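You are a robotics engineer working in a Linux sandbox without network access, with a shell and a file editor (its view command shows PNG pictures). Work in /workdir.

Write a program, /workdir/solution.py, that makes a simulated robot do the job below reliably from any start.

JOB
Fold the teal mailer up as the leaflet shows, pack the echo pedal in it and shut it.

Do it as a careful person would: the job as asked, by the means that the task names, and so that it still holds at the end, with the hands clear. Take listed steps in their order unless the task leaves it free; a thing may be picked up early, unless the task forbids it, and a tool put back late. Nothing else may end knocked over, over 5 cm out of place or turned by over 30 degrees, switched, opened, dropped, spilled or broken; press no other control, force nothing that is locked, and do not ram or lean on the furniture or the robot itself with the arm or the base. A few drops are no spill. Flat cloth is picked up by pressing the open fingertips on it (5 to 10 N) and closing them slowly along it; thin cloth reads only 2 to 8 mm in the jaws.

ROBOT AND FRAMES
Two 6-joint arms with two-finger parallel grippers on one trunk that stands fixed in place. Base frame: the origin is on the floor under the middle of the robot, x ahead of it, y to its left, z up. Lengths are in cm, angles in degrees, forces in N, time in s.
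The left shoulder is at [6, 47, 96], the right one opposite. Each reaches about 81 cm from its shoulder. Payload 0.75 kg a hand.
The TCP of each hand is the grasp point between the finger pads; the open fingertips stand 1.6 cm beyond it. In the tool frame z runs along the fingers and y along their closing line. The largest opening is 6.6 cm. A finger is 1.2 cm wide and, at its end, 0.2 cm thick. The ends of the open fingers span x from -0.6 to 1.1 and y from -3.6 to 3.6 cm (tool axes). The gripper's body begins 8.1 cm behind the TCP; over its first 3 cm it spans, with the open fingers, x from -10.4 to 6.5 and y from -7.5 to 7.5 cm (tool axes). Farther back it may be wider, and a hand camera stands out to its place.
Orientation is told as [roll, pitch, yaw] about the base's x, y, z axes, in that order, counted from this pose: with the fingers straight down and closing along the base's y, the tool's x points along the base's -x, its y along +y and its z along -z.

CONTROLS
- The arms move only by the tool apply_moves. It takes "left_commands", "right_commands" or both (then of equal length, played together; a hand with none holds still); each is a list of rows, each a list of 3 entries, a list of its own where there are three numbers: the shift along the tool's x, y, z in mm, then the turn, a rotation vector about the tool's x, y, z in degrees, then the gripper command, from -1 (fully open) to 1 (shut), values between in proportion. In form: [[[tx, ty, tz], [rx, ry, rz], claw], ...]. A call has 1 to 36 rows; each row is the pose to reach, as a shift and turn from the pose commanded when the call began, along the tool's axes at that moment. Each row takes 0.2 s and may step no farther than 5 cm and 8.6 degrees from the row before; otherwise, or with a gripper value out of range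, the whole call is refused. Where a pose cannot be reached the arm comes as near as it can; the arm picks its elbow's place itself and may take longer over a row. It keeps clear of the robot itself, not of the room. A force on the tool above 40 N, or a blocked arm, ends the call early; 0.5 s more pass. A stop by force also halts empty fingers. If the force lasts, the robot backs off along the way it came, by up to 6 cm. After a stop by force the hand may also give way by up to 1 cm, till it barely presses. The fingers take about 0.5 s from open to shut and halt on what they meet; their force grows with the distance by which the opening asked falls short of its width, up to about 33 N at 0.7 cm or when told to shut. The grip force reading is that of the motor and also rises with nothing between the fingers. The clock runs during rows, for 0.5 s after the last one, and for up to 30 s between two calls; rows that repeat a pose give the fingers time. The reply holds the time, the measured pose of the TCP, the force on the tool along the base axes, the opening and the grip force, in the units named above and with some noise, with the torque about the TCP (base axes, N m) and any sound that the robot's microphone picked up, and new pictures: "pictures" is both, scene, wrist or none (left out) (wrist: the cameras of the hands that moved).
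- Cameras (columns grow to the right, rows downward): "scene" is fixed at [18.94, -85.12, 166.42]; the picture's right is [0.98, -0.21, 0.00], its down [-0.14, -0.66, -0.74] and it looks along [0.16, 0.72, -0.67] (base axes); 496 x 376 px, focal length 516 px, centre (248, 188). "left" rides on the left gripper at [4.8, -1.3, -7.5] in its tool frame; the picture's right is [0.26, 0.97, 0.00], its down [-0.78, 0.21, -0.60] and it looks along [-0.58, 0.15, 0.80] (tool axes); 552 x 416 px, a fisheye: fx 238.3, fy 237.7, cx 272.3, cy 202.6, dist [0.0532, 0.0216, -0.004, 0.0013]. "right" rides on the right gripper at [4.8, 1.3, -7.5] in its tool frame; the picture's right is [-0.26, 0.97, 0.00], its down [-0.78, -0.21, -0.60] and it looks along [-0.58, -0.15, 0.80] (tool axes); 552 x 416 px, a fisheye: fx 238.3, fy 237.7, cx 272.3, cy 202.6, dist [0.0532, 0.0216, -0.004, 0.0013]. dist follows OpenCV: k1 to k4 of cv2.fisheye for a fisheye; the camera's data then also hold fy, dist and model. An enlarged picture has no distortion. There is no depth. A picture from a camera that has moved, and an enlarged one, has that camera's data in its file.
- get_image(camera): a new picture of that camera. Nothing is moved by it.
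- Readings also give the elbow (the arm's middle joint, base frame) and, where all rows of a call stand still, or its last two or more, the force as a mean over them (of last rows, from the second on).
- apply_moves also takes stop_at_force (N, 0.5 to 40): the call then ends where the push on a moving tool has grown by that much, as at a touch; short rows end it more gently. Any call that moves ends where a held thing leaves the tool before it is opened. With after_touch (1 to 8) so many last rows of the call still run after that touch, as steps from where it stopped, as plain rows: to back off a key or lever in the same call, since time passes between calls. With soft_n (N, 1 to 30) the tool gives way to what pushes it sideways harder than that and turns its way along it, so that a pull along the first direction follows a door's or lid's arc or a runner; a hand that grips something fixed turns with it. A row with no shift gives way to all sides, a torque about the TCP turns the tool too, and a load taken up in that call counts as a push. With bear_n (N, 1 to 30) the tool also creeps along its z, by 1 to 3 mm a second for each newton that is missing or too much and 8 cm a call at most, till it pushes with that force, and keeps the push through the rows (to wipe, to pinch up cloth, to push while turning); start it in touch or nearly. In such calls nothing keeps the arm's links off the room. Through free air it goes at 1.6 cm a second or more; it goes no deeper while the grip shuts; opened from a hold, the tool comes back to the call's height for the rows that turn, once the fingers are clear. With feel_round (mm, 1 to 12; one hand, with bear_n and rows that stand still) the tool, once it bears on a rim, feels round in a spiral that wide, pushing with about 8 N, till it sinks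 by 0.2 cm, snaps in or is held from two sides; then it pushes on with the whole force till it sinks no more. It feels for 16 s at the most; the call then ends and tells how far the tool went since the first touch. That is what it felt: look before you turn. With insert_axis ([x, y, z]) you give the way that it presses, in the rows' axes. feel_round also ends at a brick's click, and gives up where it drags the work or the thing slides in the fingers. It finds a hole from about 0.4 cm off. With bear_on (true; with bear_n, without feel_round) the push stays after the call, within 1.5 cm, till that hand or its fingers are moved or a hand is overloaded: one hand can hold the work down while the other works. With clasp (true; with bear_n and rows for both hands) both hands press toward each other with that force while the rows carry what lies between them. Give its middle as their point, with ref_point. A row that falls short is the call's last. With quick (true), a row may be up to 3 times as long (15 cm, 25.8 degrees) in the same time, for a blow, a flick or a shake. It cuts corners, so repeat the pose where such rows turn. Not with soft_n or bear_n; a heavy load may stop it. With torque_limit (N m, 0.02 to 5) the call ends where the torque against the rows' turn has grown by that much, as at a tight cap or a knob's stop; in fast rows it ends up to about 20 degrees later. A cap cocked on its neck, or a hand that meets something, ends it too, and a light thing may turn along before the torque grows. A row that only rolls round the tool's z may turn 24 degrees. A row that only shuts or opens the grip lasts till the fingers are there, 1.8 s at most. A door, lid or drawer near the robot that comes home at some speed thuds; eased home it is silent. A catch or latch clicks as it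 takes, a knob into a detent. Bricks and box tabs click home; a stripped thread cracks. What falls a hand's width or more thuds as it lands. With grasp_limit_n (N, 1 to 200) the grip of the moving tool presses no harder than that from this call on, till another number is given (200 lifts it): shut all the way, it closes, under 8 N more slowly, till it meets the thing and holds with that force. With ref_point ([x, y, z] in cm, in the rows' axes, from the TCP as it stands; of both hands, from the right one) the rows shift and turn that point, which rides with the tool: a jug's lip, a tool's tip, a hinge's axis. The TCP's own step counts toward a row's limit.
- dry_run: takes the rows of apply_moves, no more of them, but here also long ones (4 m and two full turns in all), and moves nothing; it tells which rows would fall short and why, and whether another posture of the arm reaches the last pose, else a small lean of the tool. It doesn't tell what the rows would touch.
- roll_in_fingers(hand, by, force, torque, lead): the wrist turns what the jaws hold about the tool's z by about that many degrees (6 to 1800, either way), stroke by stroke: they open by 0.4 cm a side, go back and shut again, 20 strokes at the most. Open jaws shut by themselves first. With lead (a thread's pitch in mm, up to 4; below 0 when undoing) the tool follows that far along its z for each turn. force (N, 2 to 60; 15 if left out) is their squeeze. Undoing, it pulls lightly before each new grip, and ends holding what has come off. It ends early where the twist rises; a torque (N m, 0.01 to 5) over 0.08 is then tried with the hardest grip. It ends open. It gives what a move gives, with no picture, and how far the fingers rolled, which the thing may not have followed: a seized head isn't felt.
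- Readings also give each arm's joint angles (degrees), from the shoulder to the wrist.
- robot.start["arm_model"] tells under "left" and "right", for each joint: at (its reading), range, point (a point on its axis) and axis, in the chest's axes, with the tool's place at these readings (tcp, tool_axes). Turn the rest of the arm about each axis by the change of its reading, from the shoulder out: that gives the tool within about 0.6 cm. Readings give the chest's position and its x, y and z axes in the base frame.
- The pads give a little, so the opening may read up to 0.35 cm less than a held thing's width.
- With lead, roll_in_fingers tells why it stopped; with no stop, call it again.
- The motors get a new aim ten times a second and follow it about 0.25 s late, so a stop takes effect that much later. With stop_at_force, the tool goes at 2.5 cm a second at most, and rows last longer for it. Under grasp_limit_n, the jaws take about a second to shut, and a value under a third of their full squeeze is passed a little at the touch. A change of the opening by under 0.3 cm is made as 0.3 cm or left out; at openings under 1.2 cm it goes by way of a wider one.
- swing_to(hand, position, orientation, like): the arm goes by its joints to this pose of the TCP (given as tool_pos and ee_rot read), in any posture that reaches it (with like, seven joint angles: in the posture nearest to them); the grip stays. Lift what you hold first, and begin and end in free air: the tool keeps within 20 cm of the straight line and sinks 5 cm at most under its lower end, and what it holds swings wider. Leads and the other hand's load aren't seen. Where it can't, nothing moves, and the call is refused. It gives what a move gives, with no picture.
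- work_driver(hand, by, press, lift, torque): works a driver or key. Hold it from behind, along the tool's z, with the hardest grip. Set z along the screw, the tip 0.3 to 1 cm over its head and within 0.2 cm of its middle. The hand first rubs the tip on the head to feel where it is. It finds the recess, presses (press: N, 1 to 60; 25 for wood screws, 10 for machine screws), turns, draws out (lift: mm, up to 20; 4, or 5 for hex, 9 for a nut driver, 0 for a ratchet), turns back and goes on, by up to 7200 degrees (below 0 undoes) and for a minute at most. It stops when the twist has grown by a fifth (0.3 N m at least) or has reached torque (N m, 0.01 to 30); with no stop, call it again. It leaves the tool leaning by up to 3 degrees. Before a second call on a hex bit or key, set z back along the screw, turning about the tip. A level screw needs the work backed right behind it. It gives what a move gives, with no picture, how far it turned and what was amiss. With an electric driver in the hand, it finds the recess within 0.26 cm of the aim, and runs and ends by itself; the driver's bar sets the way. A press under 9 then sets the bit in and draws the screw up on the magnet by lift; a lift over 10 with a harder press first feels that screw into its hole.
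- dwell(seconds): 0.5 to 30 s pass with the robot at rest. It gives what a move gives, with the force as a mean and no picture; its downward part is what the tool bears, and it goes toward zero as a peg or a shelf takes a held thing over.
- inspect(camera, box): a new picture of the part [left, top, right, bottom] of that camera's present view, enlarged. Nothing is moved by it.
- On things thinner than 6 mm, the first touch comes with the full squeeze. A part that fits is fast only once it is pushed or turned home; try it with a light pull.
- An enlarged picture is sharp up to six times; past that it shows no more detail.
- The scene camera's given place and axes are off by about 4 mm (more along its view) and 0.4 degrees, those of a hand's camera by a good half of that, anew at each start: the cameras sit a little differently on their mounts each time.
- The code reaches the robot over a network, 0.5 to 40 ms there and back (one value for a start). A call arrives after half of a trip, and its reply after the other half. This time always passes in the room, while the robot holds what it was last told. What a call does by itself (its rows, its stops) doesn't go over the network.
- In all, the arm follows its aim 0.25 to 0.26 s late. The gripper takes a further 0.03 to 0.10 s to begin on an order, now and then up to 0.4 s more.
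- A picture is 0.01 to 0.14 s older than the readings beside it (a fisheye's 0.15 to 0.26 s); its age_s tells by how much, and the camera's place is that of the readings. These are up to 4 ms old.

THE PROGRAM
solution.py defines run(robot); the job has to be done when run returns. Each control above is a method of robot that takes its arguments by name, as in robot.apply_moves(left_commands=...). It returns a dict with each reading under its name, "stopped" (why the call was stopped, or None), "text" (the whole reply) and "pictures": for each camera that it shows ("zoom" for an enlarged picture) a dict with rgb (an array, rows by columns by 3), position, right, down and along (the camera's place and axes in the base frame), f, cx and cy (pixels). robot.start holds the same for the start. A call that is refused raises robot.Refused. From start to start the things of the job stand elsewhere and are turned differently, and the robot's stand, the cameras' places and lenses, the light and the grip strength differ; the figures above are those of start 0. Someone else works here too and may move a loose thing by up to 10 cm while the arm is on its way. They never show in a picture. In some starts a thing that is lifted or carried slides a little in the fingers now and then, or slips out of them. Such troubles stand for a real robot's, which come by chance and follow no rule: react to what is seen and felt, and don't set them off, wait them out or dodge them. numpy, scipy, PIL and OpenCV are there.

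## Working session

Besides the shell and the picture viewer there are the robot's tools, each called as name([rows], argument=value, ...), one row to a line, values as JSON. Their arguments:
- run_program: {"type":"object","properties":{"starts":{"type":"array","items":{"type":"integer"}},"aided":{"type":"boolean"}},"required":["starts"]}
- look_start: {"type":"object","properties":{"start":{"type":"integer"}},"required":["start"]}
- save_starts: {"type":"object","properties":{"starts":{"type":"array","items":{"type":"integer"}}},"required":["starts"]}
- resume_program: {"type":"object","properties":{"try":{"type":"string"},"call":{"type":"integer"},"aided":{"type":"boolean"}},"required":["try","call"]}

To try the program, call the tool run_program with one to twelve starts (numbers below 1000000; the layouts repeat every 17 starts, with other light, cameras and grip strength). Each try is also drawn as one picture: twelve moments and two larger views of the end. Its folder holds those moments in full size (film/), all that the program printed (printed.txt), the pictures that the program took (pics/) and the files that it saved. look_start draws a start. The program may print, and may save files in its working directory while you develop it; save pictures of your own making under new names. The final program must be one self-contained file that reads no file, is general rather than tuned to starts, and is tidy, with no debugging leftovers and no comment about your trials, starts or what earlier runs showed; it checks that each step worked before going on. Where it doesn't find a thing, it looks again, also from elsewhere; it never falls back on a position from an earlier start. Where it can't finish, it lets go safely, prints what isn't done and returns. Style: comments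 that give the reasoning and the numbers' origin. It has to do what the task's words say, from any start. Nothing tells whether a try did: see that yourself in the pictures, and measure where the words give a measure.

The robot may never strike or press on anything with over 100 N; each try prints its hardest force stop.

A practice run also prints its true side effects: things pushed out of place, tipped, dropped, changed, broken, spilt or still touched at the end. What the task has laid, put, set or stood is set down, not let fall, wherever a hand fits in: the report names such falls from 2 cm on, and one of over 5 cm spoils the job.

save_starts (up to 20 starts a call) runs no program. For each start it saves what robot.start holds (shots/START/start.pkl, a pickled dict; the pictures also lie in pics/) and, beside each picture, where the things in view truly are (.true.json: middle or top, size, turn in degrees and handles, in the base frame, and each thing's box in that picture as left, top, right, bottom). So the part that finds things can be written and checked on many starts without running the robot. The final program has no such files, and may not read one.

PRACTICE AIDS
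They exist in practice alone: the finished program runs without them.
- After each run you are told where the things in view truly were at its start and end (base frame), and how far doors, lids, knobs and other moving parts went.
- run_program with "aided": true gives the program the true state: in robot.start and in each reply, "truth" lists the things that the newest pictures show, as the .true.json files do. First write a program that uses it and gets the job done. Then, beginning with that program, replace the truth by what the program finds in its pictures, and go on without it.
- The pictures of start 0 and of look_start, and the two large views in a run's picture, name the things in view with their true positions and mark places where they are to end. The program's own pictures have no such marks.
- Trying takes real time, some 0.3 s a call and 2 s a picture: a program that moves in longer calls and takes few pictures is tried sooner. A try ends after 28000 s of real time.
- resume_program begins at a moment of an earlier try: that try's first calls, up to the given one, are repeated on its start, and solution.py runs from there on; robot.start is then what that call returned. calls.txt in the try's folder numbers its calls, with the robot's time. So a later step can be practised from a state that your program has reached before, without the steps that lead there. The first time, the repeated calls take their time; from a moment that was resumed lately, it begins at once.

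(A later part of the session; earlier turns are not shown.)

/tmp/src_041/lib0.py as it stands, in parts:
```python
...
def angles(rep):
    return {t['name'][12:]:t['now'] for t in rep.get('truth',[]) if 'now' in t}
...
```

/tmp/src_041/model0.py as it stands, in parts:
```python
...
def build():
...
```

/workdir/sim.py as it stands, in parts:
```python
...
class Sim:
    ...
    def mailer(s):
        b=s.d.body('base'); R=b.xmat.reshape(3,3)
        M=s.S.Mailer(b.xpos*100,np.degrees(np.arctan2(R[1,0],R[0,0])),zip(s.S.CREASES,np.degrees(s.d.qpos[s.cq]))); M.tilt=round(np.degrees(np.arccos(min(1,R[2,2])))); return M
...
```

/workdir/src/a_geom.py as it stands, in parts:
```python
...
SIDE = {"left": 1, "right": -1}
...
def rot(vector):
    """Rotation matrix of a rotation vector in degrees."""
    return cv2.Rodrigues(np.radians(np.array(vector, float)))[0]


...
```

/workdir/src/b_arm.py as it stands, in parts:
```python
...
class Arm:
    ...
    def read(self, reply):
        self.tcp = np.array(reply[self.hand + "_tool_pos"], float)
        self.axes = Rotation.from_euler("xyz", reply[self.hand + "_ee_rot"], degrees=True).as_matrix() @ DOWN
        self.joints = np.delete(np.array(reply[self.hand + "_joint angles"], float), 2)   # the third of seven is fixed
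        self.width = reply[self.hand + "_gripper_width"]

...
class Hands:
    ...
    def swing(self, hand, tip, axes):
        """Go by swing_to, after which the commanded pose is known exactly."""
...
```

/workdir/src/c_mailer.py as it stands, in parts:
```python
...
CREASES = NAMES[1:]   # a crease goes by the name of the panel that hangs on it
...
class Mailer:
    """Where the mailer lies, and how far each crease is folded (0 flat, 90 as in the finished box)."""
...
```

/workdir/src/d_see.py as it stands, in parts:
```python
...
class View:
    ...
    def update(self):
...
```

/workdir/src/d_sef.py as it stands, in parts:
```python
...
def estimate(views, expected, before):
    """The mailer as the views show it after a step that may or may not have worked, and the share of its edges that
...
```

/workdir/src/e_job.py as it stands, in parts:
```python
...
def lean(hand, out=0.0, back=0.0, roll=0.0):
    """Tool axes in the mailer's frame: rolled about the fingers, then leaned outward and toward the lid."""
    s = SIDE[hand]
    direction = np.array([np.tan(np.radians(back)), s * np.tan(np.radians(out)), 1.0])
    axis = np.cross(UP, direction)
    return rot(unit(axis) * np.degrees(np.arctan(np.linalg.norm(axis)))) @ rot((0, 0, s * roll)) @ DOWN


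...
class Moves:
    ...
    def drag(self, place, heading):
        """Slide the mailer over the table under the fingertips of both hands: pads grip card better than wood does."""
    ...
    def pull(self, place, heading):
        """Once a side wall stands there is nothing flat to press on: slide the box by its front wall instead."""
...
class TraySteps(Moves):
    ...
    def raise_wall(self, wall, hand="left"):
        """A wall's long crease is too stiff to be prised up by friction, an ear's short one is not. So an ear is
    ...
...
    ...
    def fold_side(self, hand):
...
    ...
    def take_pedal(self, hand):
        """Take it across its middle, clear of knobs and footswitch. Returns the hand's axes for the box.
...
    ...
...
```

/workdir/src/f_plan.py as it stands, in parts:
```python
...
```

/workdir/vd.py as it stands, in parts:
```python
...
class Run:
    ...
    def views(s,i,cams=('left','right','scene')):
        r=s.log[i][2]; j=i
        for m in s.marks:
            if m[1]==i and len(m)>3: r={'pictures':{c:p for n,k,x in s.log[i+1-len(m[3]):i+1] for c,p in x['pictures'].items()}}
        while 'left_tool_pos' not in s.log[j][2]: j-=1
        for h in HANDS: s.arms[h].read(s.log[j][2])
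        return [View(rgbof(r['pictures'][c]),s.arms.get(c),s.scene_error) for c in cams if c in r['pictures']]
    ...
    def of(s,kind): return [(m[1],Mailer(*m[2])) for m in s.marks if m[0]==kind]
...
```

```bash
            lower = self.mailer.world((t * (9.0 + 0.15 * (v - 12)), s * v, z))
            return lower + opening / 2 * upper, axes, opening, NO_PUSH

        def turned(a):
            """The ear is let down as the wall rises, so that the hand stays out beside the blank."""
            return self.on_ear(hand, wall, (a, np.interp(a, (0, 30, 90, 150), (45, 32, 0, -24))))
        if self.mailer.angles[ear] < 15:
            self.prise(hand, ear, (t * 8.3, s * 15.0), lean(hand, 28))
            self.back_off(hand, 4)
        # The lower finger goes in under the ear's edge and lifts it before it slides on: pushed straight in, it jams.
        self.travel({hand: under(16.5, 5)})
        self.go(hand, [under(16, 0.8)], speed=8)
        self.go(hand, [under(13.8, 0.8), under(13.3, 1.9), under(12.5, 2.8), under(11.6, 2.1, 4.0)]
                + [self.on_ear(hand, wall, (0, 45), opening) for opening in (1, 0, 0)], speed=5)
        self.note("clamped", hand)
        self.check_grip(hand)
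        self.go(other, self.way_off(other, 8))
        self.park(other)
        self.go(hand, [turned(a) for a in np.linspace(10, 150, 11)], speed=6)
        self.wait(6)
        self.note("folded", hand)
        self.go(hand, [turned(a) for a in (135, 120, 105, 90)], speed=6)
        self.mailer = self.mailer.folded({wall: 84})   # the ears meet the base a little short of 150
        loose = self.on_ear(hand, wall, (90, 0), 3.0)
        self.go(hand, [loose, drawn_back(loose, 8)])
        self.park(hand)

    def fold_ear(self, hand, wall):
        """Shut fingers sweep the ear round its upright crease, while the other hand pins the far side wall."""
        name, s, other = f"{hand} {wall} ear", SIDE[hand], OTHER[hand]

        def at(a):
            # A front ear is reached from above; a back ear from the side, since the lid stands over it.
            if wall == "back":
                axes, point = lean(hand, 56, -np.interp(a, (60, 150), (0, 28))), (8.4, s * 13.6, -0.5)
            else:
                axes, point = lean(hand, 15, -10, 90), (-8.6, s * 13.5, -1.1)
            return self.pose(hand, self.on(name, a, point), axes)
        # The stroke begins well behind the ear, whose angle is uncertain where it is seen edge-on.
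        behind = self.mailer.angles[name] - (18 if wall == "back" else 25)
        self.park(hand)
        self.hold(other, (0.0, -s * 13.5), lean(other, 30))
        self.travel({hand: drawn_back(at(behind), 7)})
        self.go(hand, [at(behind)], speed=8)
        self.go(hand, [at(a) for a in np.linspace(behind, 154, 13)[1:]], speed=5)
        self.wait(4)
        self.note(name, hand)
        self.go(hand, [at(a) for a in np.linspace(154, 70, 6)[1:]], speed=6)
        self.back_off(hand, 9)
        self.mailer = self.mailer.folded({name: 88})
        self.park(hand)
        self.go(other, self.way_off(other, 8))

    def raise_side(self, hand):
        """The side wall's three creases would buckle under a push on its edge. So the other hand tips the mailer up by
        3 cm, a finger goes in under the wall, and with the mailer set down again it bends the wall up to the ears."""
        other, s, u = OTHER[hand], SIDE[hand], -3.0

        def low(v, z):
            return self.pose(hand, (u, s * v, z), lean(hand, 45), MAX_OPEN, 1)

        def behind(a):
            point = self.on(hand + " outer", a, (u, s * 19.0, -0.1))
            return self.pose(hand, point, lean(hand, np.interp(a, (20, 75), (45, 30))), MAX_OPEN, 1)
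        self.travel({hand: low(24.5, 8)})
        self.hands.play({hand: [low(23.5, 0.8), low(20.0, 0.8)], other: [self.on_front(other, lift=3.0)] * 2}, speed=8)
        self.check_grip(other)
        self.note("under", hand)
        self.hands.play({hand: [behind(12), behind(20)], other: [self.on_front(other), self.on_front(other, press=10)]},
                        speed=4)
        self.go(hand, [behind(a) for a in np.linspace(30, 84, 6)], speed=6)
        self.wait(2)
        self.note("raised", hand)
        self.go(hand, [behind(60), behind(40), low(22, 9)], speed=8)

    def straighten_back(self, hand):
        """Push the lid forward past upright, and with it the back wall, whose ear would else stand in the way."""
        def at(u, v):
            return self.pose(hand, (u, SIDE[hand] * v, 12.5), lean(hand, 60))
        self.travel({hand: at(3, 21)})
        self.go(hand, [at(15, 19), at(15, 10)], speed=12)
        self.go(hand, [at(5, 10)], speed=6)
        self.note("back", hand)
        self.go(hand, [at(9, 10), at(9, 19)], speed=8)

    def roll_side(self, hand):
        """Roll the half-raised side wall over the ears in one stroke, and slide its tabs into their slots."""
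        s, u = SIDE[hand], -2.2

        def at(v, z, out, opening):
            """The pose with the outer fingertip at this v and height, with this lean and opening."""
            return self.pose(hand, (u, s * v, z), lean(hand, out, np.interp(out, (8, 30), (-13, 0))), opening, 1)

        def astride(z, opening, out=0.0, press=0.0):
            return self.pose(hand, (u, s * 9.5, z), lean(hand, out, -13), opening, push=-press * UP)
        self.travel({hand: at(23, 10, 45, 2)})
        self.note("ready", hand)
        self.go(hand, [at(22, 2, 55, 2)], speed=12)
        # The outer finger brings the outer wall up against the ears (v = 10) and stays there. The inner finger goes on
        # over the wall's top as the hand rights itself, and takes the inner wall round and down with it.
        stroke = [(17, 1.7, 55, 2), (14.0, 2.0, 55, 3.2), (12.3, 3.4, 55, 4.5), (10.5, 4.2, 55, 5.3),
                  (10.2, 4.3, 45, 5.3), (10.1, 4.3, 30, 5.0), (10.1, 4.3, 15, 4.7), (10.1, 4.2, 3, 4.5)]
        self.go(hand, [at(*step) for step in stroke], speed=5)
        self.note("over", hand)
        self.go(hand, [at(10.1, 3.0, 2, 3.9), at(10.1, 2.3, 1, 3.4), at(10.1, 0.8, 0, 3.2)], speed=4)
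        # The tabs scrape on the base and would jam short of the slots, so the fingers rise as they close.
        self.go(hand, [at(10.1, 0.8, -3, 2.4), astride(1.2, 1.6, -4), astride(1.8, 0.7, -4), astride(2.0, 0.7, -4)],
                speed=3)
        self.note("shut", hand)
        # Pinched to its finished thickness, the wall has its tabs over the slots and is pushed down into them.
        self.go(hand, [astride(1.6, 0.7), astride(1.2, 0.7, 0, 14)], speed=1.5, rest=3)
        self.note("slid", hand)
        self.go(hand, [astride(1.0, 1.3, 0, 3), astride(1.0, 2.5), astride(7.5, 2.5)])

    def seat_side(self, hand):
        """Press on the inner edge of the wall's top, 5.8 cm high, so that the tabs go all the way home."""
        def top(z, press=0.0):
            return self.pose(hand, (-1.5, SIDE[hand] * 9.25, z), lean(hand, 0, -15), push=-press * UP)
        self.travel({hand: top(8)})
        self.go(hand, [top(6.3), top(5.8, 12)], speed=4, rest=3)
        self.note("pressed", hand)
        self.go(hand, [top(6.0), top(10)])

    def fold_side(self, hand):
        """The other hand holds the front wall upright throughout, so that its ear stops the side wall at 90 degrees."""
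        other = OTHER[hand]
        self.park(hand)
        self.travel({other: self.on_front(other, 4.0, 7.0)})
        self.confirm()
        self.go(other, [self.on_front(other, 4.0), self.on_front(other), self.on_front(other)], speed=8)
        self.check_grip(other)
        if self.mailer.angles[hand + " outer"] < 25:   # from there on a finger fits under it
            self.raise_side(hand)
        else:
            self.go(other, [self.on_front(other, press=10)], speed=4)
        # Once a side is locked the back wall stays where it is pushed, and if too far in, its wing would be in the way.
        if self.mailer.angles["back"] < (76 if self.mailer.rolled(other) else 81):
            self.straighten_back(hand)
        heard = self.hands.clicks
        try:
            self.roll_side(hand)
            self.seat_side(hand)
        finally:
            self.clicks[hand] += self.hands.clicks - heard
        self.go(other, [self.on_front(other, 3.0), self.on_front(other, 3.0, 8.0)])
        self.mailer = self.mailer.folded({f"{hand} {part}": 90 for part in SIDE_WALL})


class PedalSteps(Moves):
    """Finding, carrying and packing the pedal. The fingertips hold it 1.2 cm above its underside."""

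    def hand_for(self, place):
        """The hand on that side of the box; what lies in line with the box is left to the right one."""
        return "left" if self.mailer.local(place)[1] > 9 else "right"

    def look_down(self, hand, place):
        """Bring the hand's camera over a spot of the table, and look for the pedal."""
        way = unit((*(place - self.hands[hand].shoulder)[:2], 0))
        axes = rot((0, 0, np.degrees(np.arctan2(way[1], way[0])))) @ lean(hand, 0, -22)
        self.travel({hand: (place - 10 * way + 17 * UP, axes, MAX_OPEN, NO_PUSH)}, rest=2)
        return find_pedal(self.views((hand, "scene")), place[2])

    def seek_pedal(self):
        """Look where the pedal was last seen, then over the rest of the table. Returns the hand that is to take it."""
        spots = [self.mailer.place * UP + (x, y, 0) for y in (-22, 22) for x in (55, 38)] + [self.mailer.place]
        for place in ([self.pedal[0]] if self.pedal else []) + spots:
            self.park(*HANDS)
            if pedal := self.look_down(self.hand_for(place), place):
                self.pedal = pedal
                return self.hand_for(pedal[0])
        raise GiveUp("find the pedal")

    def pedal_grasp(self, hand):
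        """The hand's axes on the pedal, and with it in the box, that leave the arm most to spare in both places.
        A tilt along the closing line makes the pads sit askew, so it is used only where the reach asks for it."""
        arm, (place, heading), options = self.hands[hand], self.pedal, []
        for turn, roll, tilt, out in itertools.product((0, 180), (-90, 90), range(-30, 31, 5), (15, 22, 30, 38)):
            axes, in_box = rot((0, 0, heading + turn)) @ lean(hand, out, tilt, roll), lean(hand, out, -4, roll)
            spare = min(arm.spare(place + 1.3 * UP, axes), arm.spare(place + 7 * UP, axes),
                        arm.spare(self.mailer.world((-1, 0, 2)), self.mailer.axes @ in_box))
            options.append((min(spare, 1.0) - 0.02 * abs(tilt) - 0.004 * out, axes, in_box))
        self.log("grasp", max(option[0] for option in options))
        return max(options, key=lambda option: option[0])[1:]

    def holds_pedal(self, hand):
        """With the jacks on its sides it reads as 4.4 cm between shut jaws; taken by its body alone, as 3 at least."""
        return 2.5 < self.hands[hand].width < 5.5 and self.hands[hand].command[2] == 0

    def take_pedal(self, hand):
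        """Take it across its middle, clear of knobs and footswitch. Returns the hand's axes for the box.

        The hand goes down only when the last look, from 8 cm off, finds the pedal where the hand was heading for:
        within the 1.2 cm that the open jaws leave on either side.
        """
        for _ in range(TRIES):
            (place, heading), (axes, in_box) = self.pedal, self.pedal_grasp(hand)
            self.travel({hand: drawn_back((place + 1.2 * UP, axes, MAX_OPEN), 8)}, rest=2)
            self.pedal = find_pedal(self.views((hand,)), place[2])
            self.log("pedal", place, heading, self.pedal)
            if self.pedal is None:
                break
            turn = wrap(self.pedal[1] - heading, 180)
            if np.linalg.norm(self.pedal[0] - place) < 1.2 and abs(turn) < 10:
                axes = rot((0, 0, turn)) @ axes
                # In a tilted hand the lower fingertip has to stay off the table.
                tip = self.pedal[0] + max(1.2, 0.5 + MAX_OPEN / 2 * abs(axes[2, 1])) * UP
                self.go(hand, [(tip, axes, MAX_OPEN, NO_PUSH)], speed=8)
                self.go(hand, [(tip, axes, 0.0, NO_PUSH)] * 2)
                self.log("width", self.hands[hand].width)
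                if self.holds_pedal(hand):
                    return in_box
                self.go(hand, [(tip, axes, MAX_OPEN, NO_PUSH)])
                break
        raise Interrupted("the pedal is not where it was")

    def carry(self, hand, path, **options):
        self.go(hand, path, carrying=True, **options)
        if not self.holds_pedal(hand):
            raise Interrupted("the pedal slipped out")

    def lift_pedal(self, hand):
        """Only as high as needed, so that it would not fall far: over the walls, or just off the table."""
        tip, axes, _ = self.hands[hand].goal
        u, v, _ = self.mailer.local(tip)
        self.carry(hand, [(tip + (7.8 if abs(u) < 12 and abs(v) < 16 else 2.3) * UP, axes, 0.0, NO_PUSH)], speed=6)

    def set_pedal_down(self, hand, place, axes):
        """Lower it till the ground bears it, and open only a little: in the box there is not much room."""
        tip = place + 1.2 * UP
        self.carry(hand, [(tip + UP, axes, 0.0, NO_PUSH)], speed=8)
        self.carry(hand, [(tip, axes, 0.0, -4 * UP)], speed=3)
        self.note("down", hand)
        loose = tip, axes, 5.0, NO_PUSH
        self.go(hand, [loose, loose, drawn_back(loose, 6.5)], speed=8)

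    def pedal_in_the_way(self):
        """Whether the pedal lies where the flat lid is slid or the hands' bodies sweep low beside the mailer. With the
        mailer at the steps' spots, that is up to these x for these distances from the robot's middle."""
        x, y, _ = pedal_points(*self.pedal).T
        return (x < np.select([abs(y) > 36, abs(y) > 17, abs(y) > 12], [0, 46.5, 52], 61)).any()

    def put_pedal_aside(self, hand):
        """Set the pedal that the hand holds down out of that way, but well within its reach."""
        tip, axes, _ = self.hands[hand].goal
        place = self.mailer.place * UP + (55, 29 * SIDE[hand], 0)
        self.carry(hand, [(np.array([*place[:2], tip[2]]), axes, 0.0, NO_PUSH)])
        self.set_pedal_down(hand, place, axes)
        self.pedal = place, self.pedal[1]

    def clear_the_way(self):
        hand = self.seek_pedal()
        if self.pedal_in_the_way():
            self.take_pedal(hand)
            self.lift_pedal(hand)
            self.put_pedal_aside(hand)

    def pack(self):
        """Lay the pedal lengthwise in the middle of the box, a little forward so that the hand clears the lid."""
        hand = self.seek_pedal()
        axes = self.take_pedal(hand)

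        def at(u, v, z):
            return self.pose(hand, (u, SIDE[hand] * v, z), axes)
        self.lift_pedal(hand)
        u, v, z = self.mailer.local(self.hands[hand].goal[0])
        if z < 5:
            # Low till beside the box, and round the upright lid if the pedal lay behind that.
            if u > 0 and abs(v) < 16:
                self.travel({hand: at(u, 24, z)}, carrying=True)
            self.travel({hand: at(-2.5, 22, z)}, carrying=True)
            self.note("carried", hand)
            self.carry(hand, [at(-2.5, 17, 9)])   # its underside 2 cm above the walls
        self.carry(hand, [at(-2.5, 2, 9), at(-0.6, 0, 7.5)])
        self.set_pedal_down(hand, *at(-0.6, 0, CARD)[:2])
        self.go(hand, [self.pose(hand, (-4, SIDE[hand] * 5, 12), axes, 5.0)], speed=8)


class LidSteps(Moves):
    """Steps 6 and 7 of the leaflet: wings, tuck flap and lid. The lid stands upright when they begin."""

    def on_flap(self, hand, angle, opening=0.0):
        """The hand's pose as it holds the tuck flap by its faces, with the flap at that angle. The fingers come in
        slantwise from the hand's own side, the right one's more so, since the box lies farther from its shoulder."""
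        s, slant = SIDE[hand], 21 if hand == "left" else 40
        turn, shift = self.mailer.folded({"flap": angle}).frames()["flap"]
        z, x = np.array([-cos(slant), -s * sin(slant), 0]), np.array([-sin(slant), s * cos(slant), 0])
        tip = shift + turn @ (25.8, s * 3.0, CARD / 2)
        return tip, turn @ np.column_stack([x, np.cross(z, x), z]), opening, NO_PUSH

    def hold_flap(self, hand):
        angle = self.mailer.angles["flap"]
        self.travel({hand: drawn_back(self.on_flap(hand, angle, 5.0), 6)})
        self.confirm()
        self.go(hand, [self.on_flap(hand, angle, opening) for opening in (5.0, 0, 0)], speed=8)
        self.check_grip(hand)

    def let_flap_go(self, hand):
        loose = self.on_flap(hand, self.mailer.angles["flap"], 3.0)
        self.go(hand, [self.on_flap(hand, self.mailer.angles["flap"]), loose, drawn_back(loose, 6)], speed=8)

    def fold_wing(self, hand):
        """A wing is swept round like a back ear, while the other hand steadies the lid by its flap. It has to rest
        square to drop inside the side wall; the lid gives a little, so the stroke goes to 160 degrees."""
        name, s = hand + " wing", SIDE[hand]

        def at(a):
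            axes = lean(hand, 56, -np.interp(a, (60, 150), (0, 35)))
            return self.pose(hand, self.on(name, a, (18.0, s * 12.4, -0.4)), axes)
        behind = self.mailer.angles[name] - 18
        self.hold_flap(OTHER[hand])
        self.park(hand)
        self.travel({hand: drawn_back(at(behind), 7)})
        self.go(hand, [at(behind)], speed=8)
        self.go(hand, [at(a) for a in np.linspace(behind, 160, 13)[1:]], speed=5)
        self.wait(4)
        self.note(name, hand)
        self.go(hand, [at(a) for a in np.linspace(160, 75, 6)[1:]], speed=6)
        self.back_off(hand, 7)
        self.let_flap_go(OTHER[hand])
        self.mailer = self.mailer.folded({name: 89})

    def fold_flap(self, hand="left"):
        """The flap is not overbent to rest square: its spring against the front wall is what keeps the lid shut."""
        self.park(OTHER[hand])
        self.hold_flap(hand)
        self.go(hand, [self.on_flap(hand, a) for a in np.linspace(self.mailer.angles["flap"], 102, 9)], speed=6)
        self.wait(3)
        self.note("flap", hand)
        self.go(hand, [self.on_flap(hand, a) for a in (90, 75)], speed=6)
        self.mailer = self.mailer.folded({"flap": 58})
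        self.let_flap_go(hand)

    def on_corner(self, hand, lid, flap, down=3.5, slant=-5.0, push=NO_PUSH):
        """The hand's pose with one fingertip on the lid and the other that far down the flap, at these angles.
        Their distance sets the flap's angle, and the hand's place the lid's."""
        s = SIDE[hand]
        box = self.mailer.folded({"back": 90, "lid": lid, "flap": flap})
        a = box.point("lid", (np.interp(flap, (60, 110), (20.5, 19.0)), -s * 4.0, 0))
        b = box.point("flap", (22.9 + down, -s * 4.0, 0))
        y, outward = s * unit(a - b), np.cross(box.axes[:, 1], unit(b - a))
        z = -cos(slant) * outward - sin(slant) * s * box.axes[:, 1]
        tip = (a + b) / 2 + 0.5 * abs(sin(slant)) * outward   # a slanted fingertip touches with its corner
        return tip, np.column_stack([np.cross(y, z), y, z]), np.linalg.norm(b - a), box.axes @ push

    def on_back(self, hand, v=4.5, gap=0.0, height=0.0):
        """The hand's pose with both fingertips against the outside of the back wall."""
        s, out, slant = SIDE[hand], 50, 24
        y = np.array([0, cos(out), -s * sin(out)])
        z = -np.array([sin(slant), s * cos(slant) * sin(out), cos(slant) * cos(out)])
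        return self.pose(hand, (6.15 + gap, s * v, 3.0 + height), np.column_stack([np.cross(y, z), y, z]), 4.5)

    def shut(self, hand="left"):
        """One hand brings the lid down and tucks the flap in; the other one keeps the light box from sliding back."""
        other, angles = OTHER[hand], self.mailer.angles
        lid, flap = min(angles["lid"] + angles["back"] - 90, 50), angles["flap"]
        way_in = [self.on_back(other, 15, 2, 5), self.on_back(other, 8.5, 1.5, 1), self.on_back(other, gap=1)]

        def above(a, bent, height=0.0):
            """Only the fingertip on the flap touches here. It pushes straight down, so the box stays where it is."""
            tip, axes, opening, push = self.on_corner(hand, max(a, 45), bent, slant=np.interp(a, (0, 50), (30, -5)))
            now, later = (self.mailer.folded({"back": 90, "lid": b, "flap": bent}).point("flap", (26.4, 0, 0))
                          for b in (a, max(a, 45)))
            return tip + now - later + height * UP, axes, opening, push
        self.park(*HANDS)
        self.travel({other: way_in[0], hand: above(lid, flap, 3.0)})
        self.confirm()
        self.go(other, way_in[1:])
        self.go(other, [self.on_back(other)], speed=3)
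        # The box will lie against that hand, so its place is taken from where the fingertips have got to: less the
        # wall's 5.9 cm from the middle, the card's thickness and the fingertip's own.
        shift = min(self.fingertip(other, 1)[0], self.fingertip(other, -1)[0]) - 6.4
        self.log("shift", shift)
        self.mailer = Mailer(self.mailer.world((shift, 0, 0)), self.mailer.heading, angles)
        self.go(hand, [above(lid, flap, 1.0)], speed=8)
        self.go(hand, [above(a, 72) for a in np.linspace(lid, 50, 7)], speed=4)
        self.note("lid", hand)
        # With the flap bent to 120 degrees, its edge passes inside the front wall's top as the lid goes from 50 to 75.
        # The push makes up for the flap's spring.
        tuck = np.array([3.0, 0, 0])
        self.go(hand, [self.on_corner(hand, 50, a, push=tuck) for a in np.linspace(80, 120, 5)], speed=4)
        self.note("tuck", hand)
        self.go(hand, [self.on_corner(hand, *step, push=tuck)
                       for step in ((57, 120), (64, 120, 3.3), (70, 116, 2.7), (75, 112, 2.2))], speed=2)
        self.note("in", hand)
        # Now the front wall holds the flap. The finger swings away from it, and the other one presses the lid home.
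        self.go(hand, [self.on_corner(hand, *step, 2.2) for step in ((77, 90), (79, 70), (81, 45), (83, 20))], speed=3)
        self.go(hand, [self.on_corner(hand, 88, 0), self.on_corner(hand, 91, -10),
                       self.on_corner(hand, 91, -10, push=-5 * UP)], speed=2)
        self.go(other, way_in[::-1])
        self.wait(2)
        self.note("shut", hand)
        self.go(hand, self.way_off(hand, 7), speed=6)
        self.mailer = self.mailer.folded({"back": 91, "lid": 90, "flap": 89})
EOF
cat > src/f_plan.py <<'EOF'


# ----------------------------------------------------------------------------- the job

TABLE = 74.0   # a usual table's height, as a first guess; the calibration measures it
# The left hand's poses for the calibration (x, y, height over the table; lean), which the right one mirrors. Every
# joint takes widely different angles in them, and the table before the robot stays in view.
CALIBRATION = [((30, 18, 22), (0, 0, -20)), ((34, 16, 14), (25, -8, 30)), ((32, 14, 14), (30, 15, -50)),
               ((38, 16, 14), (-5, 10, -90)), ((30, 16, 12), (-5, -25, -60)), ((36, 18, 14), (40, -10, -10)),
               ((34, 18, 18), (0, 10, 20))]
# Where the mailer has to lie (x, y, heading) for both arms to reach all of a step's poses with something to spare, and
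# for the hands to stay off the robot's platform. The poses allow for it to be 2.2 cm and 6 degrees off.
FOR_BACK_WALL, FOR_FRONT_WALL, FOR_FRONT_EARS, FOR_THE_REST = (31.5, 5, 0), (42, 5, -16), (42, 7, -3), (35, 2, -1)
# The hands' places (u, v, height) for a look at the mailer, and for further looks from elsewhere.
LOOKOUTS = [(-5, 13, 19), (-5, 13, 19), (-3, 9, 24), (0, 18, 22)]


class Job(TraySteps, PedalSteps, LidSteps):
    def __init__(self, robot):
        super().__init__(robot)
        self.tries, self.packed = collections.Counter(), False

    def calibrate(self):
        """Find the flat blank and, with it as a gauge, the errors of the joints' readings and of the cameras. These
        put a fingertip off by more than the card is thick, but they stay the same throughout the job."""
        for hand in HANDS:
            self.hands.swing(hand, np.array([30, SIDE[hand] * 22, TABLE + 24]), lean(hand, 0, 0, -20))
        for _ in range(TRIES):
            views = []
            for (x, y, z), angles in CALIBRATION:
                # The rest lets the arms settle and the pictures, a quarter of a second old, catch up with them.
                self.hands.play({hand: [(np.array([x, SIDE[hand] * y, TABLE + z]), lean(hand, *angles), MAX_OPEN,
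                                         NO_PUSH)] for hand in HANDS}, rest=2)
                views += self.views(HANDS) if views else self.views()
            if blank := find_blank(views[:3], TABLE) or find_blank(views, TABLE):
                # The search begins as wide as 6 degrees of error can make it, and narrows as the errors shrink.
                spread = np.array([2, 2, 1, 5] + [0] * len(CREASES))
                self.mailer, found, sought = fit(views, blank, spread, (40, 30, 20, 12, 8, 5, 4, 4), calibrate=True)
                for arm in self.hands.arms.values():
                    arm.goal = arm.pose() + (MAX_OPEN,)
                self.log("cal", found.sum(), (found / np.maximum(sought, 1)).round(2))
                # Each view shows some 300 edge points. If the blank was moved meanwhile, they don't all agree.
                if found.sum() > 1000 and (found > 0.55 * sought - 20).all():
                    self.pedal = find_pedal(views[-4:], self.mailer.place[2]) or find_pedal(views, self.mailer.place[2])
                    return
        raise GiveUp("find the mailer")

    def look(self, before):
        """See what the last step has done. A mailer that is seen badly or far from where it was gets another look."""
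        for u, v, z in LOOKOUTS:
            # The hands follow the mailer only as far as they reach with ease.
            frame = Mailer(np.clip(self.mailer.place, (28, -8, -np.inf), (45, 12, np.inf)),
                           np.clip(self.mailer.heading, -25, 25))
            self.travel({hand: (frame.world((u, SIDE[hand] * v, z)), frame.axes @ lean(hand, 33, -3, -10), MAX_OPEN,
                                NO_PUSH) for hand in HANDS}, rest=2)
            views, expected = self.views(), self.mailer
            mailer, share = estimate(views, expected, before)
            self.log("share", round(share, 2))
            if share > 0.45:   # of a right model's edges 0.6 to 0.9 fit; shadows and the pedal take the rest
                self.mailer = mailer
                if np.linalg.norm(mailer.place - expected.place) < 4:
                    break
        else:
            raise GiveUp("make the mailer out")
        if mailer.angles["lid"] < 25 or not self.packed:   # a lowered lid hides the pedal
            self.pedal = find_pedal(views, mailer.place[2], self.pedal) or self.pedal
            self.packed = bool(self.pedal) and (abs(mailer.local(pedal_points(*self.pedal))[:, :2]) < (6.5, 10)).all()

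    def locked(self, hand):
        """A side wall whose tabs stand on the base looks finished too, so both tabs must have been heard to click."""
        return self.mailer.rolled(hand) and self.clicks[hand] >= 2

    def next_step(self):
        """The first thing that is still to do: its name, where the mailer has to lie for it, and how it is done.

        The limits are the least angles from which the following steps take a panel along to 90 degrees.
        """
        angles = self.mailer.angles
        for wall, spot in (("back", FOR_BACK_WALL), ("front", FOR_FRONT_WALL)):
            if angles[wall] < 55:
                return f"raise the {wall} wall", spot, lambda: self.raise_wall(wall)
        for (wall, spot), hand in itertools.product((("front", FOR_FRONT_EARS), ("back", FOR_THE_REST)), HANDS):
            if angles[f"{hand} {wall} ear"] < 75 and not self.mailer.rolled(hand):
                return f"fold the {hand} {wall} ear", spot, lambda: self.fold_ear(hand, wall)
        for hand in HANDS:
            name = f"roll the {hand} side wall"
            # A wall that stays rolled but silent after three goes is left as it is; the report tells of it.
            if not (self.locked(hand) or self.mailer.rolled(hand) and self.tries[name] >= 3):
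                return name, FOR_THE_REST, lambda: self.fold_side(hand)
        if not self.packed:
            return "pack the pedal", FOR_THE_REST, self.pack
        if self.mailer.lid_down():
            return None
        if angles["lid"] < 25:   # wings and flap can be reached only while the lid stands up
            for hand in HANDS:
                if angles[hand + " wing"] < 80:
                    return f"fold the {hand} wing", FOR_THE_REST, lambda: self.fold_wing(hand)
            if angles["flap"] < 40:
                return "fold the tuck flap", FOR_THE_REST, self.fold_flap
        return "shut the lid", FOR_THE_REST, self.shut

    def get_clear(self):
        """Set down or let go of whatever the hands hold, and draw them back."""
        for hand in HANDS:
            if self.holds_pedal(hand):
                self.lift_pedal(hand)
                self.put_pedal_aside(hand)
        # The jaws open only a little, so that they don't push on what stands beside them.
        self.hands.play({hand: [(*arm.goal[:2], np.clip(arm.width + 0.7, 2.5, MAX_OPEN), NO_PUSH)]
                         for hand, arm in self.hands.arms.items()})
        self.hands.play({hand: self.way_off(hand, 8) for hand in HANDS}, speed=6)

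    def attempt(self, name, action):
        """Do a step and look at the outcome. Where it is broken off, the hands get clear first."""
        before = self.mailer
        for step in [action] + [self.get_clear] * TRIES:
            try:
                step()
                return self.look(before)
            except (Interrupted, self.robot.Refused) as why:
                self.log("interrupted", repr(why))
                print(f"Interrupted while trying to {name}: {why}")
        raise GiveUp("get the hands clear")

    def work(self):
        self.calibrate()
        while step := self.next_step():
            name, spot, action = step
            if not self.packed and name != "pack the pedal" and self.pedal and self.pedal_in_the_way():
                name, action = "move the pedal out of the way", self.clear_the_way
            elif np.hypot(*(self.mailer.place[:2] - spot[:2])) > 2.2 or abs(self.mailer.heading - spot[2]) > 6:
                move = self.pull if any(map(self.mailer.rolled, HANDS)) else self.drag
                name, action = "move the mailer to " + name, lambda: move(spot[:2], spot[2])
            if self.tries[name] == TRIES:
                raise GiveUp(name)
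            if self.tries[name]:
                print(f"Trying again to {name}.")
            self.tries[name] += 1
            self.begin(name)
            self.attempt(name, action)

    def undone(self):
        """The parts of the job that the last look and the sounds don't show as done."""
        seen = self.mailer
        done = {"locking the side walls": seen and all(map(self.locked, HANDS)),
                "packing the pedal": self.packed,
                "shutting the lid with its flap and wings inside":
                    seen and seen.lid_down() and min(seen.angles[n] for n in ("flap", "left wing", "right wing")) > 60}
        return [part for part in done if not done[part]]


def run(robot):
    job = Job(robot)
    try:
        job.work()
    except (GiveUp, Interrupted, robot.Refused) as why:
        print(f"Could not {why}." if isinstance(why, GiveUp) else f"Could not go on: {why}")
        try:
            job.get_clear()
        except (Interrupted, robot.Refused) as why:
            print(f"Could not draw the hands back all the way: {why}")
    undone = job.undone()
    print("Not done: " + "; ".join(undone) + "." if undone else "The pedal is packed and the mailer is shut.")
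EOF
python3 - <<'EOF'
from ed import sub
sub('src/a_geom.py','UP = np.array([0.0, 0.0, 1.0])\n','UP = np.array([0.0, 0.0, 1.0])\nTRIES = 4   # how often a thing is tried before the job is given up\n')
sub('src/dev.py',"s.hands[h].force@","np.array(s.hands.reply[h+'_wrist_force'])@")
EOF
cat > build.py <<'EOF'
import glob,sys,re
s=''.join(open(f).read() for f in sorted(glob.glob('/workdir/src/[a-z]_*.py')))
if 'final' in sys.argv: s=re.sub(r'(?m)^ *self\.(note|log|begin)\(.*\n','',s)
else: s+=open('/workdir/src/dev.py').read()+open('/workdir/e.py').read()
open('/workdir/solution.py','w').write(s); compile(s,'solution.py','exec')
EOF
python3 build.py final; wc solution.py; awk 'length>121{print FILENAME": "FNR": "length}' solution.py; python3 -m pyflakes solution.py 2>&1 | head; grep -n "Stopped\|Moved\|\.release\|straighten" dry.py s1.py sim.py t5.py src/dev.py | cut -c1-160; cat s1.py; cat e.py | head -5
```

```text
 1585 11667 88963 solution.py
python3.13: No module named pyflakes
from sim import *
import os,time; os.chdir('/tmp')
S=loadsol(); R=Sim(S,**{**S.SIM,**eval('dict(%s)'%os.environ.get('P',''))}); t=time.time(); S.X=eval('dict(%s)'%os.environ.get('X',''))
try: S.run(R)
finally:
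    if len(sys.argv)>2: R.sheet(float(sys.argv[1]),float(sys.argv[2]),8,getattr(S,'EYES',[(-40,-12,25),(5,50,25)]),at=getattr(S,'AT',(0,3,6)))
SIM=dict(place=(35.9,0),heading=-27,mu_card=.7,mu_finger=1.5,pedal=(57,-21.4,9))
def steps(J):
    J.calibrate(); H=J.hands
    def rel(tag):
        if SIMMODE: return
```

```bash
cd /workdir && cat > t25.py <<'EOF'
import glob,pickle,types,numpy as np,sys
from scipy.spatial.transform import Rotation
def load(d):
    m=types.ModuleType('m'); exec(''.join(open(f).read() for f in sorted(glob.glob(d+'/[a-z]_*.py'))),m.__dict__); return m
class Fake:
    class Refused(Exception): pass
    def __init__(s,S):
        s.start=pickle.load(open('shots/7/start.pkl','rb')); s.r={k:v for k,v in s.start.items() if k!='pictures'}; s.r.update(stopped=None,text=''); s.rows=[]; s.S=S; s.wmin=.2
    def apply_moves(s,**k):
        for key,rows in k.items():
            h=key.split('_')[0]; s.rows+=[[h=='left',*r[0],*r[1],r[2]] for r in rows]
            R=Rotation.from_euler('xyz',s.r[h+'_ee_rot'],degrees=True).as_matrix()@s.S.DOWN
            s.r[h+'_tool_pos']=np.array(s.r[h+'_tool_pos'])+R@np.array(rows[-1][0])/10
            s.r[h+'_ee_rot']=Rotation.from_matrix(R@s.S.rot(rows[-1][1])@s.S.DOWN).as_euler('xyz',degrees=True)
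            s.r[h+'_gripper_width']=max(s.wmin,(1-rows[-1][2])*3.3)
        return dict(s.r)
    def swing_to(s,hand,position,orientation,like): s.r[hand+'_tool_pos']=position; s.r[hand+'_ee_rot']=orientation; s.rows.append([2,*position,*orientation,0]); return dict(s.r)
    def dwell(s,seconds): s.rows.append([3,seconds]+[0]*6); return dict(s.r)
res=[]
for d in ('/tmp/src_041','src'):
    S=load(d); R=Fake(S); J=S.Job(R); J.note=J.log=J.begin=J.confirm=lambda *a:None; J.views=lambda *a:[]
    S.find_pedal=lambda *a:(np.array([56,-21,74.]),95.); J.mailer=S.Mailer((36,0,74),-20); out={}
    def do(n,f): R.rows=[]; f(); out[n]=np.array(R.rows,float)
    do('park',lambda:[J.hands.swing(h,np.array([30,S.SIDE[h]*22,98.]),S.lean(h,0,0,-20)) for h in S.HANDS])
    do('drag',lambda:J.drag((31.5,5),0)); do('back',lambda:J.raise_wall('back')); do('drag2',lambda:J.drag((42,5),-16)); do('front',lambda:J.raise_wall('front'))
    for h in S.HANDS: do('fe'+h,lambda:J.fold_ear(h,'front'))
    do('drag3',lambda:J.drag((35,2),-1))
    for h in S.HANDS: do('be'+h,lambda:J.fold_ear(h,'back'))
    J.mailer.angles['back']=70
    for h in S.HANDS: do('side'+h,lambda:J.fold_side(h))
    R.wmin=4.3; do('pack',J.pack); do('take',lambda:J.take_pedal('right')); do('clear',J.get_clear); R.wmin=.2; do('pull',lambda:J.pull((34,2),0))
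    for h in S.HANDS: do('wing'+h,lambda:J.fold_wing(h))
    do('flap',J.fold_flap); do('shut',J.shut); do('clear2',J.get_clear)
    res.append(out)
for n in res[0]:
    a,b=res[0][n],res[1][n]; print(n,a.shape,b.shape,abs(a-b).max().round(6) if a.shape==b.shape else 'DIFF',end='; ')
EOF
python3 t25.py; cat > t26.py <<'EOF'
from vd import *
for d in sys.argv[1:]:
    R=Run(d); cks=sorted(R.cks); out=[]; before=Mailer(*pickle.load(open(R.cks[cks[0]],'rb'))[2][0])
    for i,e in R.of('look'):
        k=min(c for c in cks if c>=i); ck=pickle.load(open(R.cks[k],'rb')); m0=Mailer(*ck[2][0])
        V=R.views(i); m,sh=estimate(V,e,before); before=m0
        out.append(f"{np.linalg.norm(m.place-m0.place):.2f}/{max(abs(m.angles[n]-m0.angles[n]) for n in CREASES):.1f}")
    print(d,*out,flush=True)
EOF
python3 t26.py runs/040_start74 runs/040_start18
```

```text
park (2, 8) (2, 8) 0.0; drag (100, 8) (100, 8) 0.0; back (213, 8) (213, 8) 0.0; drag2 (96, 8) (96, 8) 0.0; front (198, 8) (198, 8) 0.0; feleft (121, 8) (121, 8) 0.0; feright (121, 8) (121, 8) 0.0; drag3 (84, 8) (84, 8) 0.0; beleft (97, 8) (97, 8) 0.0; beright (97, 8) (97, 8) 0.0; sideleft (238, 8) (238, 8) 0.0; sideright (247, 8) (247, 8) 0.0; pack (120, 8) (120, 8) 0.0; take (28, 8) (28, 8) 0.0; clear (55, 8) (55, 8) 0.0; pull (68, 8) (68, 8) 0.0; wingleft (82, 8) (82, 8) 0.0; wingright (83, 8) (83, 8) 0.0; flap (59, 8) (59, 8) 0.0; shut (158, 8) (158, 8) 0.0; clear2 (28, 8) (28, 8) 0.0; runs/040_start74 0.00/0.0 0.00/0.0 0.00/0.0 0.00/0.0 0.00/0.0 0.00/0.0 0.00/0.0 0.00/0.0 0.00/0.0 0.00/0.0 0.00/0.0 0.00/0.0 0.00/0.0 0.00/0.0 0.00/0.0 0.00/0.0 0.00/0.0 0.00/0.0 0.00/0.0 0.00/0.0
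runs/040_start18 0.00/0.0 0.00/0.0 0.00/0.0 0.00/0.0 0.00/0.0 0.00/0.0 0.00/0.0 0.00/0.0 0.00/0.0 0.00/0.0 0.00/0.0 0.00/0.0 0.00/0.0 0.00/0.0 0.00/0.0 0.00/0.0 0.00/0.0 0.00/0.0
```

```bash
cd /workdir && python3 build.py final && cp -r src /tmp/src_042 && cp solution.py /tmp/final_042.py && grep -c "self.note\|self.log\|self.begin" solution.py
```

```text
0
```

run_program(starts=[10200,10320,10440,10560,10680,10800,10920,11040,11160,11280,11400,11520], aided=false)

```text
start 10200: the program ran to its end; ended at 641 s after 354 calls; force stops 0; side effects: none; picture: runs/042_start10200/film.png
truly, at the start (base frame, cm): teal mailer middle [32.8, 9.0, 74.1], turned -76.0 degrees; echo pedal middle [58.2, -22.5, 76.1], turned 115.0 degrees; teal mailer inside top [33.2, 9.1, 74.3], turned -76.0 degrees; teal mailer back wall middle [41.2, 11.2, 74.1], turned to -0.0 degrees (shut 90.0, open 0.0); teal mailer left outer wall middle [29.7, 21.2, 74.1], turned to -0.0 degrees (shut 90.0, open 0.0); teal mailer front wall middle [24.4, 6.9, 74.1], turned to 0.0 degrees (shut 90.0, open 0.0); teal mailer left back ear middle [38.1, 22.8, 74.1], turned to 0.0 degrees (shut 90.0, open 0.0); teal mailer left wall top middle [28.9, 24.2, 74.1], turned to 0.0 degrees (shut 90.0, open 0.0); teal mailer left front ear middle [21.6, 18.6, 74.1], turned to -0.0 degrees (shut 90.0, open 0.0); teal mailer left inner wall middle [28.2, 27.2, 74.1], turned to 0.0 degrees (shut 90.0, open 0.0); teal mailer right outer wall middle [35.9, -3.2, 74.1], turned to -0.0 degrees (shut 90.0, open 0.0); teal mailer lid middle [49.4, 13.2, 74.1], turned to -0.0 degrees (shut 90.0, open 0.0); teal mailer right back ear middle [44.0, -0.6, 74.1], turned to 0.0 degrees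 (shut 90.0, open 0.0); teal mailer left lid wing middle [46.9, 23.7, 74.1], turned to 0.0 degrees (shut 90.0, open 0.0); teal mailer right front ear middle [27.5, -4.8, 74.1], turned to -0.0 degrees (shut 90.0, open 0.0); teal mailer right wall top middle [36.7, -6.2, 74.1], turned to 0.0 degrees (shut 90.0, open 0.0)
truly, at the end (base frame, cm): teal mailer right wall top middle [34.0, -7.1, 79.6], turned to 92.5 degrees (shut 90.0, open 0.0); teal mailer left wall top middle [36.1, 11.8, 79.7], turned to 89.6 degrees (shut 90.0, open 0.0); teal mailer right lid wing middle [34.0, -6.3, 77.4], turned to 90.3 degrees (shut 90.0, open 0.0); teal mailer right outer wall middle [33.9, -7.4, 76.9], turned to 89.5 degrees (shut 90.0, open 0.0); teal mailer right inner wall middle [34.0, -6.7, 76.9], turned to 86.7 degrees (shut 90.0, open 0.0); teal mailer left lid wing middle [35.9, 11.0, 77.4], turned to 90.7 degrees (shut 90.0, open 0.0); teal mailer left outer wall middle [36.1, 12.2, 76.9], turned to 89.5 degrees (shut 90.0, open 0.0); teal mailer left inner wall middle [36.0, 11.4, 77.0], turned to 89.6 degrees (shut 90.0, open 0.0); teal mailer lid middle [35.0, 2.4, 79.4], turned to 90.9 degrees (shut 90.0, open 0.0); teal mailer front wall middle [29.1, 3.0, 76.9], turned to 89.0 degrees (shut 90.0, open 0.0); teal mailer tuck flap middle [29.4, 3.0, 76.8], turned to 88.6 degrees (shut 90.0, open 0.0); teal mailer back wall middle [40.8, 1.7, 76.9], turned to 91.4 degrees (shut 90.0, open 0.0); mailer leaflet middle [74.0, 7.4, 87.3], turned -81.0 degrees
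truly, parts that move: teal mailer back wall turns from 90 (shut) to 0 (open) degrees: -0 at the start, -0 to 144.7 on the way, 91.4 at the end; teal mailer left outer wall turns from 90 (shut) to 0 (open) degrees: -0 at the start, -0.1 to 90.4 on the way, 89.5 at the end; teal mailer front wall turns from 90 (shut) to 0 (open) degrees: 0 at the start, 0 to 144.4 on the way, 89 at the end; teal mailer left back ear turns from 90 (shut) to 0 (open) degrees: 0 at the start, -23.7 to 151.3 on the way, 89.5 at the end; teal mailer left wall top turns from 90 (shut) to 0 (open) degrees: 0 at the start, 0 to 98.2 on the way, 89.6 at the end; teal mailer left front ear turns from 90 (shut) to 0 (open) degrees: -0 at the start, -23.7 to 151.5 on the way, 89.5 at the end; teal mailer left inner wall turns from 90 (shut) to 0 (open) degrees: 0 at the start, 0 to 110.2 on the way, 89.6 at the end; teal mailer right outer wall turns from 90 (shut) to 0 (open) degrees: -0 at the start, -0.2 to 90.5 on the way, 89.5 at the end
The pedal is packed and the mailer is shut.

start 10320: the program ran to its end; ended at 647 s after 365 calls; force stops 0; side effects: none; picture: runs/042_start10320/film.png
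truly, at the start (base frame, cm): teal mailer middle [38.4, 11.0, 74.1], turned -85.0 degrees; echo pedal middle [57.8, -24.1, 76.1], turned -3.0 degrees; teal mailer inside top [38.8, 11.1, 74.3], turned -85.0 degrees; teal mailer left outer wall middle [37.3, 23.6, 74.1], turned to -0.0 degrees (shut 90.0, open 0.0); teal mailer left wall top middle [37.0, 26.6, 74.1], turned to 0.0 degrees (shut 90.0, open 0.0); teal mailer left front ear middle [28.8, 22.3, 74.1], turned to -0.0 degrees (shut 90.0, open 0.0); teal mailer left inner wall middle [36.7, 29.7, 74.1], turned to 0.0 degrees (shut 90.0, open 0.0); teal mailer left back ear middle [45.8, 23.8, 74.1], turned to 0.0 degrees (shut 90.0, open 0.0); teal mailer front wall middle [29.8, 10.3, 74.1], turned to 0.0 degrees (shut 90.0, open 0.0); teal mailer back wall middle [47.0, 11.8, 74.1], turned to -0.0 degrees (shut 90.0, open 0.0); teal mailer left lid wing middle [54.6, 23.2, 74.1], turned to 0.0 degrees (shut 90.0, open 0.0); teal mailer lid middle [55.5, 12.6, 74.1], turned to -0.0 degrees (shut 90.0, open 0.0); teal mailer right outer wall middle [39.5, -1.5, 74.1], turned to -0.0 degrees (shut 90.0, open 0.0); teal mailer right front ear middle [31.0, -1.8, 74.1], turned to -0.0 degrees (shut 90.0, open 0.0); teal mailer right back ear middle [47.9, -0.3, 74.1], turned to 0.0 degrees (shut 90.0, open 0.0); teal mailer right wall top middle [39.8, -4.6, 74.1], turned to 0.0 degrees (shut 90.0, open 0.0)
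truly, at the end (base frame, cm): teal mailer right wall top middle [34.9, -6.9, 79.6], turned to 92.0 degrees (shut 90.0, open 0.0); teal mailer left wall top middle [35.1, 12.1, 79.7], turned to 83.9 degrees (shut 90.0, open 0.0); teal mailer right lid wing middle [34.9, -6.1, 77.4], turned to 91.2 degrees (shut 90.0, open 0.0); teal mailer right outer wall middle [34.9, -7.3, 76.9], turned to 89.5 degrees (shut 90.0, open 0.0); teal mailer right inner wall middle [34.9, -6.6, 76.9], turned to 87.2 degrees (shut 90.0, open 0.0); teal mailer left lid wing middle [35.1, 11.3, 77.4], turned to 88.9 degrees (shut 90.0, open 0.0); teal mailer left outer wall middle [35.2, 12.4, 76.9], turned to 89.5 degrees (shut 90.0, open 0.0); teal mailer left inner wall middle [35.1, 11.7, 77.0], turned to 95.3 degrees (shut 90.0, open 0.0); teal mailer lid middle [35.1, 2.6, 79.4], turned to 90.9 degrees (shut 90.0, open 0.0); teal mailer front wall middle [29.1, 2.7, 76.9], turned to 88.9 degrees (shut 90.0, open 0.0); teal mailer tuck flap middle [29.4, 2.7, 76.8], turned to 88.6 degrees (shut 90.0, open 0.0); teal mailer back wall middle [40.9, 2.5, 76.9], turned to 91.4 degrees (shut 90.0, open 0.0)
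truly, parts that move: teal mailer left outer wall turns from 90 (shut) to 0 (open) degrees: -0 at the start, -0.1 to 90.5 on the way, 89.5 at the end; teal mailer left wall top turns from 90 (shut) to 0 (open) degrees: 0 at the start, 0 to 97.6 on the way, 83.9 at the end; teal mailer left front ear turns from 90 (shut) to 0 (open) degrees: -0 at the start, -21.3 to 148.5 on the way, 89.5 at the end; teal mailer left inner wall turns from 90 (shut) to 0 (open) degrees: 0 at the start, 0 to 108.6 on the way, 95.3 at the end; teal mailer left back ear turns from 90 (shut) to 0 (open) degrees: 0 at the start, -19.7 to 150.2 on the way, 89.5 at the end; teal mailer front wall turns from 90 (shut) to 0 (open) degrees: 0 at the start, -0.1 to 142.2 on the way, 88.9 at the end; teal mailer back wall turns from 90 (shut) to 0 (open) degrees: -0 at the start, -0 to 142.2 on the way, 91.4 at the end; teal mailer left lid wing turns from 90 (shut) to 0 (open) degrees: 0 at the start, 0 to 151.1 on the way, 88.9 at the end
The pedal is packed and the mailer is shut.

start 10440: the program ran to its end; ended at 681 s after 384 calls; force stops 0; side effects: none; picture: runs/042_start10440/film.png
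truly, at the start (base frame, cm): teal mailer middle [25.9, 6.5, 74.1], turned -87.0 degrees; echo pedal middle [53.1, -23.7, 76.1], turned -111.0 degrees; teal mailer inside top [26.3, 6.5, 74.3], turned -87.0 degrees; teal mailer left back ear middle [33.8, 19.0, 74.1], turned to 0.0 degrees (shut 90.0, open 0.0); teal mailer back wall middle [34.6, 7.0, 74.1], turned to -0.0 degrees (shut 90.0, open 0.0); teal mailer left outer wall middle [25.3, 19.1, 74.1], turned to -0.0 degrees (shut 90.0, open 0.0); teal mailer left wall top middle [25.2, 22.2, 74.1], turned to 0.0 degrees (shut 90.0, open 0.0); teal mailer left lid wing middle [42.7, 18.1, 74.1], turned to 0.0 degrees (shut 90.0, open 0.0); teal mailer lid middle [43.1, 7.4, 74.1], turned to -0.0 degrees (shut 90.0, open 0.0); teal mailer left inner wall middle [25.0, 25.2, 74.1], turned to 0.0 degrees (shut 90.0, open 0.0); teal mailer left front ear middle [16.8, 18.2, 74.1], turned to -0.0 degrees (shut 90.0, open 0.0); teal mailer front wall middle [17.3, 6.1, 74.1], turned to 0.0 degrees (shut 90.0, open 0.0); teal mailer right back ear middle [35.1, -5.1, 74.1], turned to 0.0 degrees (shut 90.0, open 0.0); teal mailer tuck flap middle [51.2, 7.8, 74.1], turned to -0.0 degrees (shut 90.0, open 0.0); teal mailer right inner wall middle [26.9, -12.2, 74.1], turned to 0.0 degrees (shut 90.0, open 0.0); teal mailer right lid wing middle [43.8, -3.3, 74.1], turned to 0.0 degrees (shut 90.0, open 0.0)
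truly, at the end (base frame, cm): teal mailer right wall top middle [33.2, -7.7, 79.6], turned to 91.2 degrees (shut 90.0, open 0.0); teal mailer left wall top middle [34.3, 11.3, 79.7], turned to 89.1 degrees (shut 90.0, open 0.0); teal mailer right lid wing middle [33.2, -6.8, 77.4], turned to 90.2 degrees (shut 90.0, open 0.0); teal mailer left lid wing middle [34.2, 10.5, 77.4], turned to 90.5 degrees (shut 90.0, open 0.0); teal mailer right outer wall middle [33.2, -8.0, 76.9], turned to 89.5 degrees (shut 90.0, open 0.0); teal mailer left outer wall middle [34.3, 11.7, 76.9], turned to 89.5 degrees (shut 90.0, open 0.0); teal mailer right inner wall middle [33.2, -7.3, 76.9], turned to 88.0 degrees (shut 90.0, open 0.0); teal mailer left inner wall middle [34.3, 11.0, 77.0], turned to 90.1 degrees (shut 90.0, open 0.0); teal mailer lid middle [33.8, 1.8, 79.4], turned to 90.9 degrees (shut 90.0, open 0.0); teal mailer front wall middle [27.8, 2.2, 76.9], turned to 88.9 degrees (shut 90.0, open 0.0); teal mailer tuck flap middle [28.1, 2.2, 76.8], turned to 88.6 degrees (shut 90.0, open 0.0); teal mailer back wall middle [39.5, 1.5, 76.9], turned to 91.4 degrees (shut 90.0, open 0.0); mailer leaflet middle [70.1, 9.4, 87.3], turned -90.0 degrees
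truly, parts that move: teal mailer left back ear turns from 90 (shut) to 0 (open) degrees: 0 at the start, -23.6 to 150.6 on the way, 89.5 at the end; teal mailer back wall turns from 90 (shut) to 0 (open) degrees: -0 at the start, -0 to 144.8 on the way, 91.4 at the end; teal mailer left outer wall turns from 90 (shut) to 0 (open) degrees: -0 at the start, -0.1 to 90.3 on the way, 89.5 at the end; teal mailer left wall top turns from 90 (shut) to 0 (open) degrees: 0 at the start, 0 to 97.6 on the way, 89.1 at the end; teal mailer left lid wing turns from 90 (shut) to 0 (open) degrees: 0 at the start, 0 to 157.8 on the way, 90.5 at the end; teal mailer lid turns from 90 (shut) to 0 (open) degrees: -0 at the start, -3 to 90.9 on the way, 90.9 at the end; teal mailer left inner wall turns from 90 (shut) to 0 (open) degrees: 0 at the start, 0 to 110.7 on the way, 90.1 at the end; teal mailer left front ear turns from 90 (shut) to 0 (open) degrees: -0 at the start, -24.5 to 145.7 on the way, 89.5 at the end
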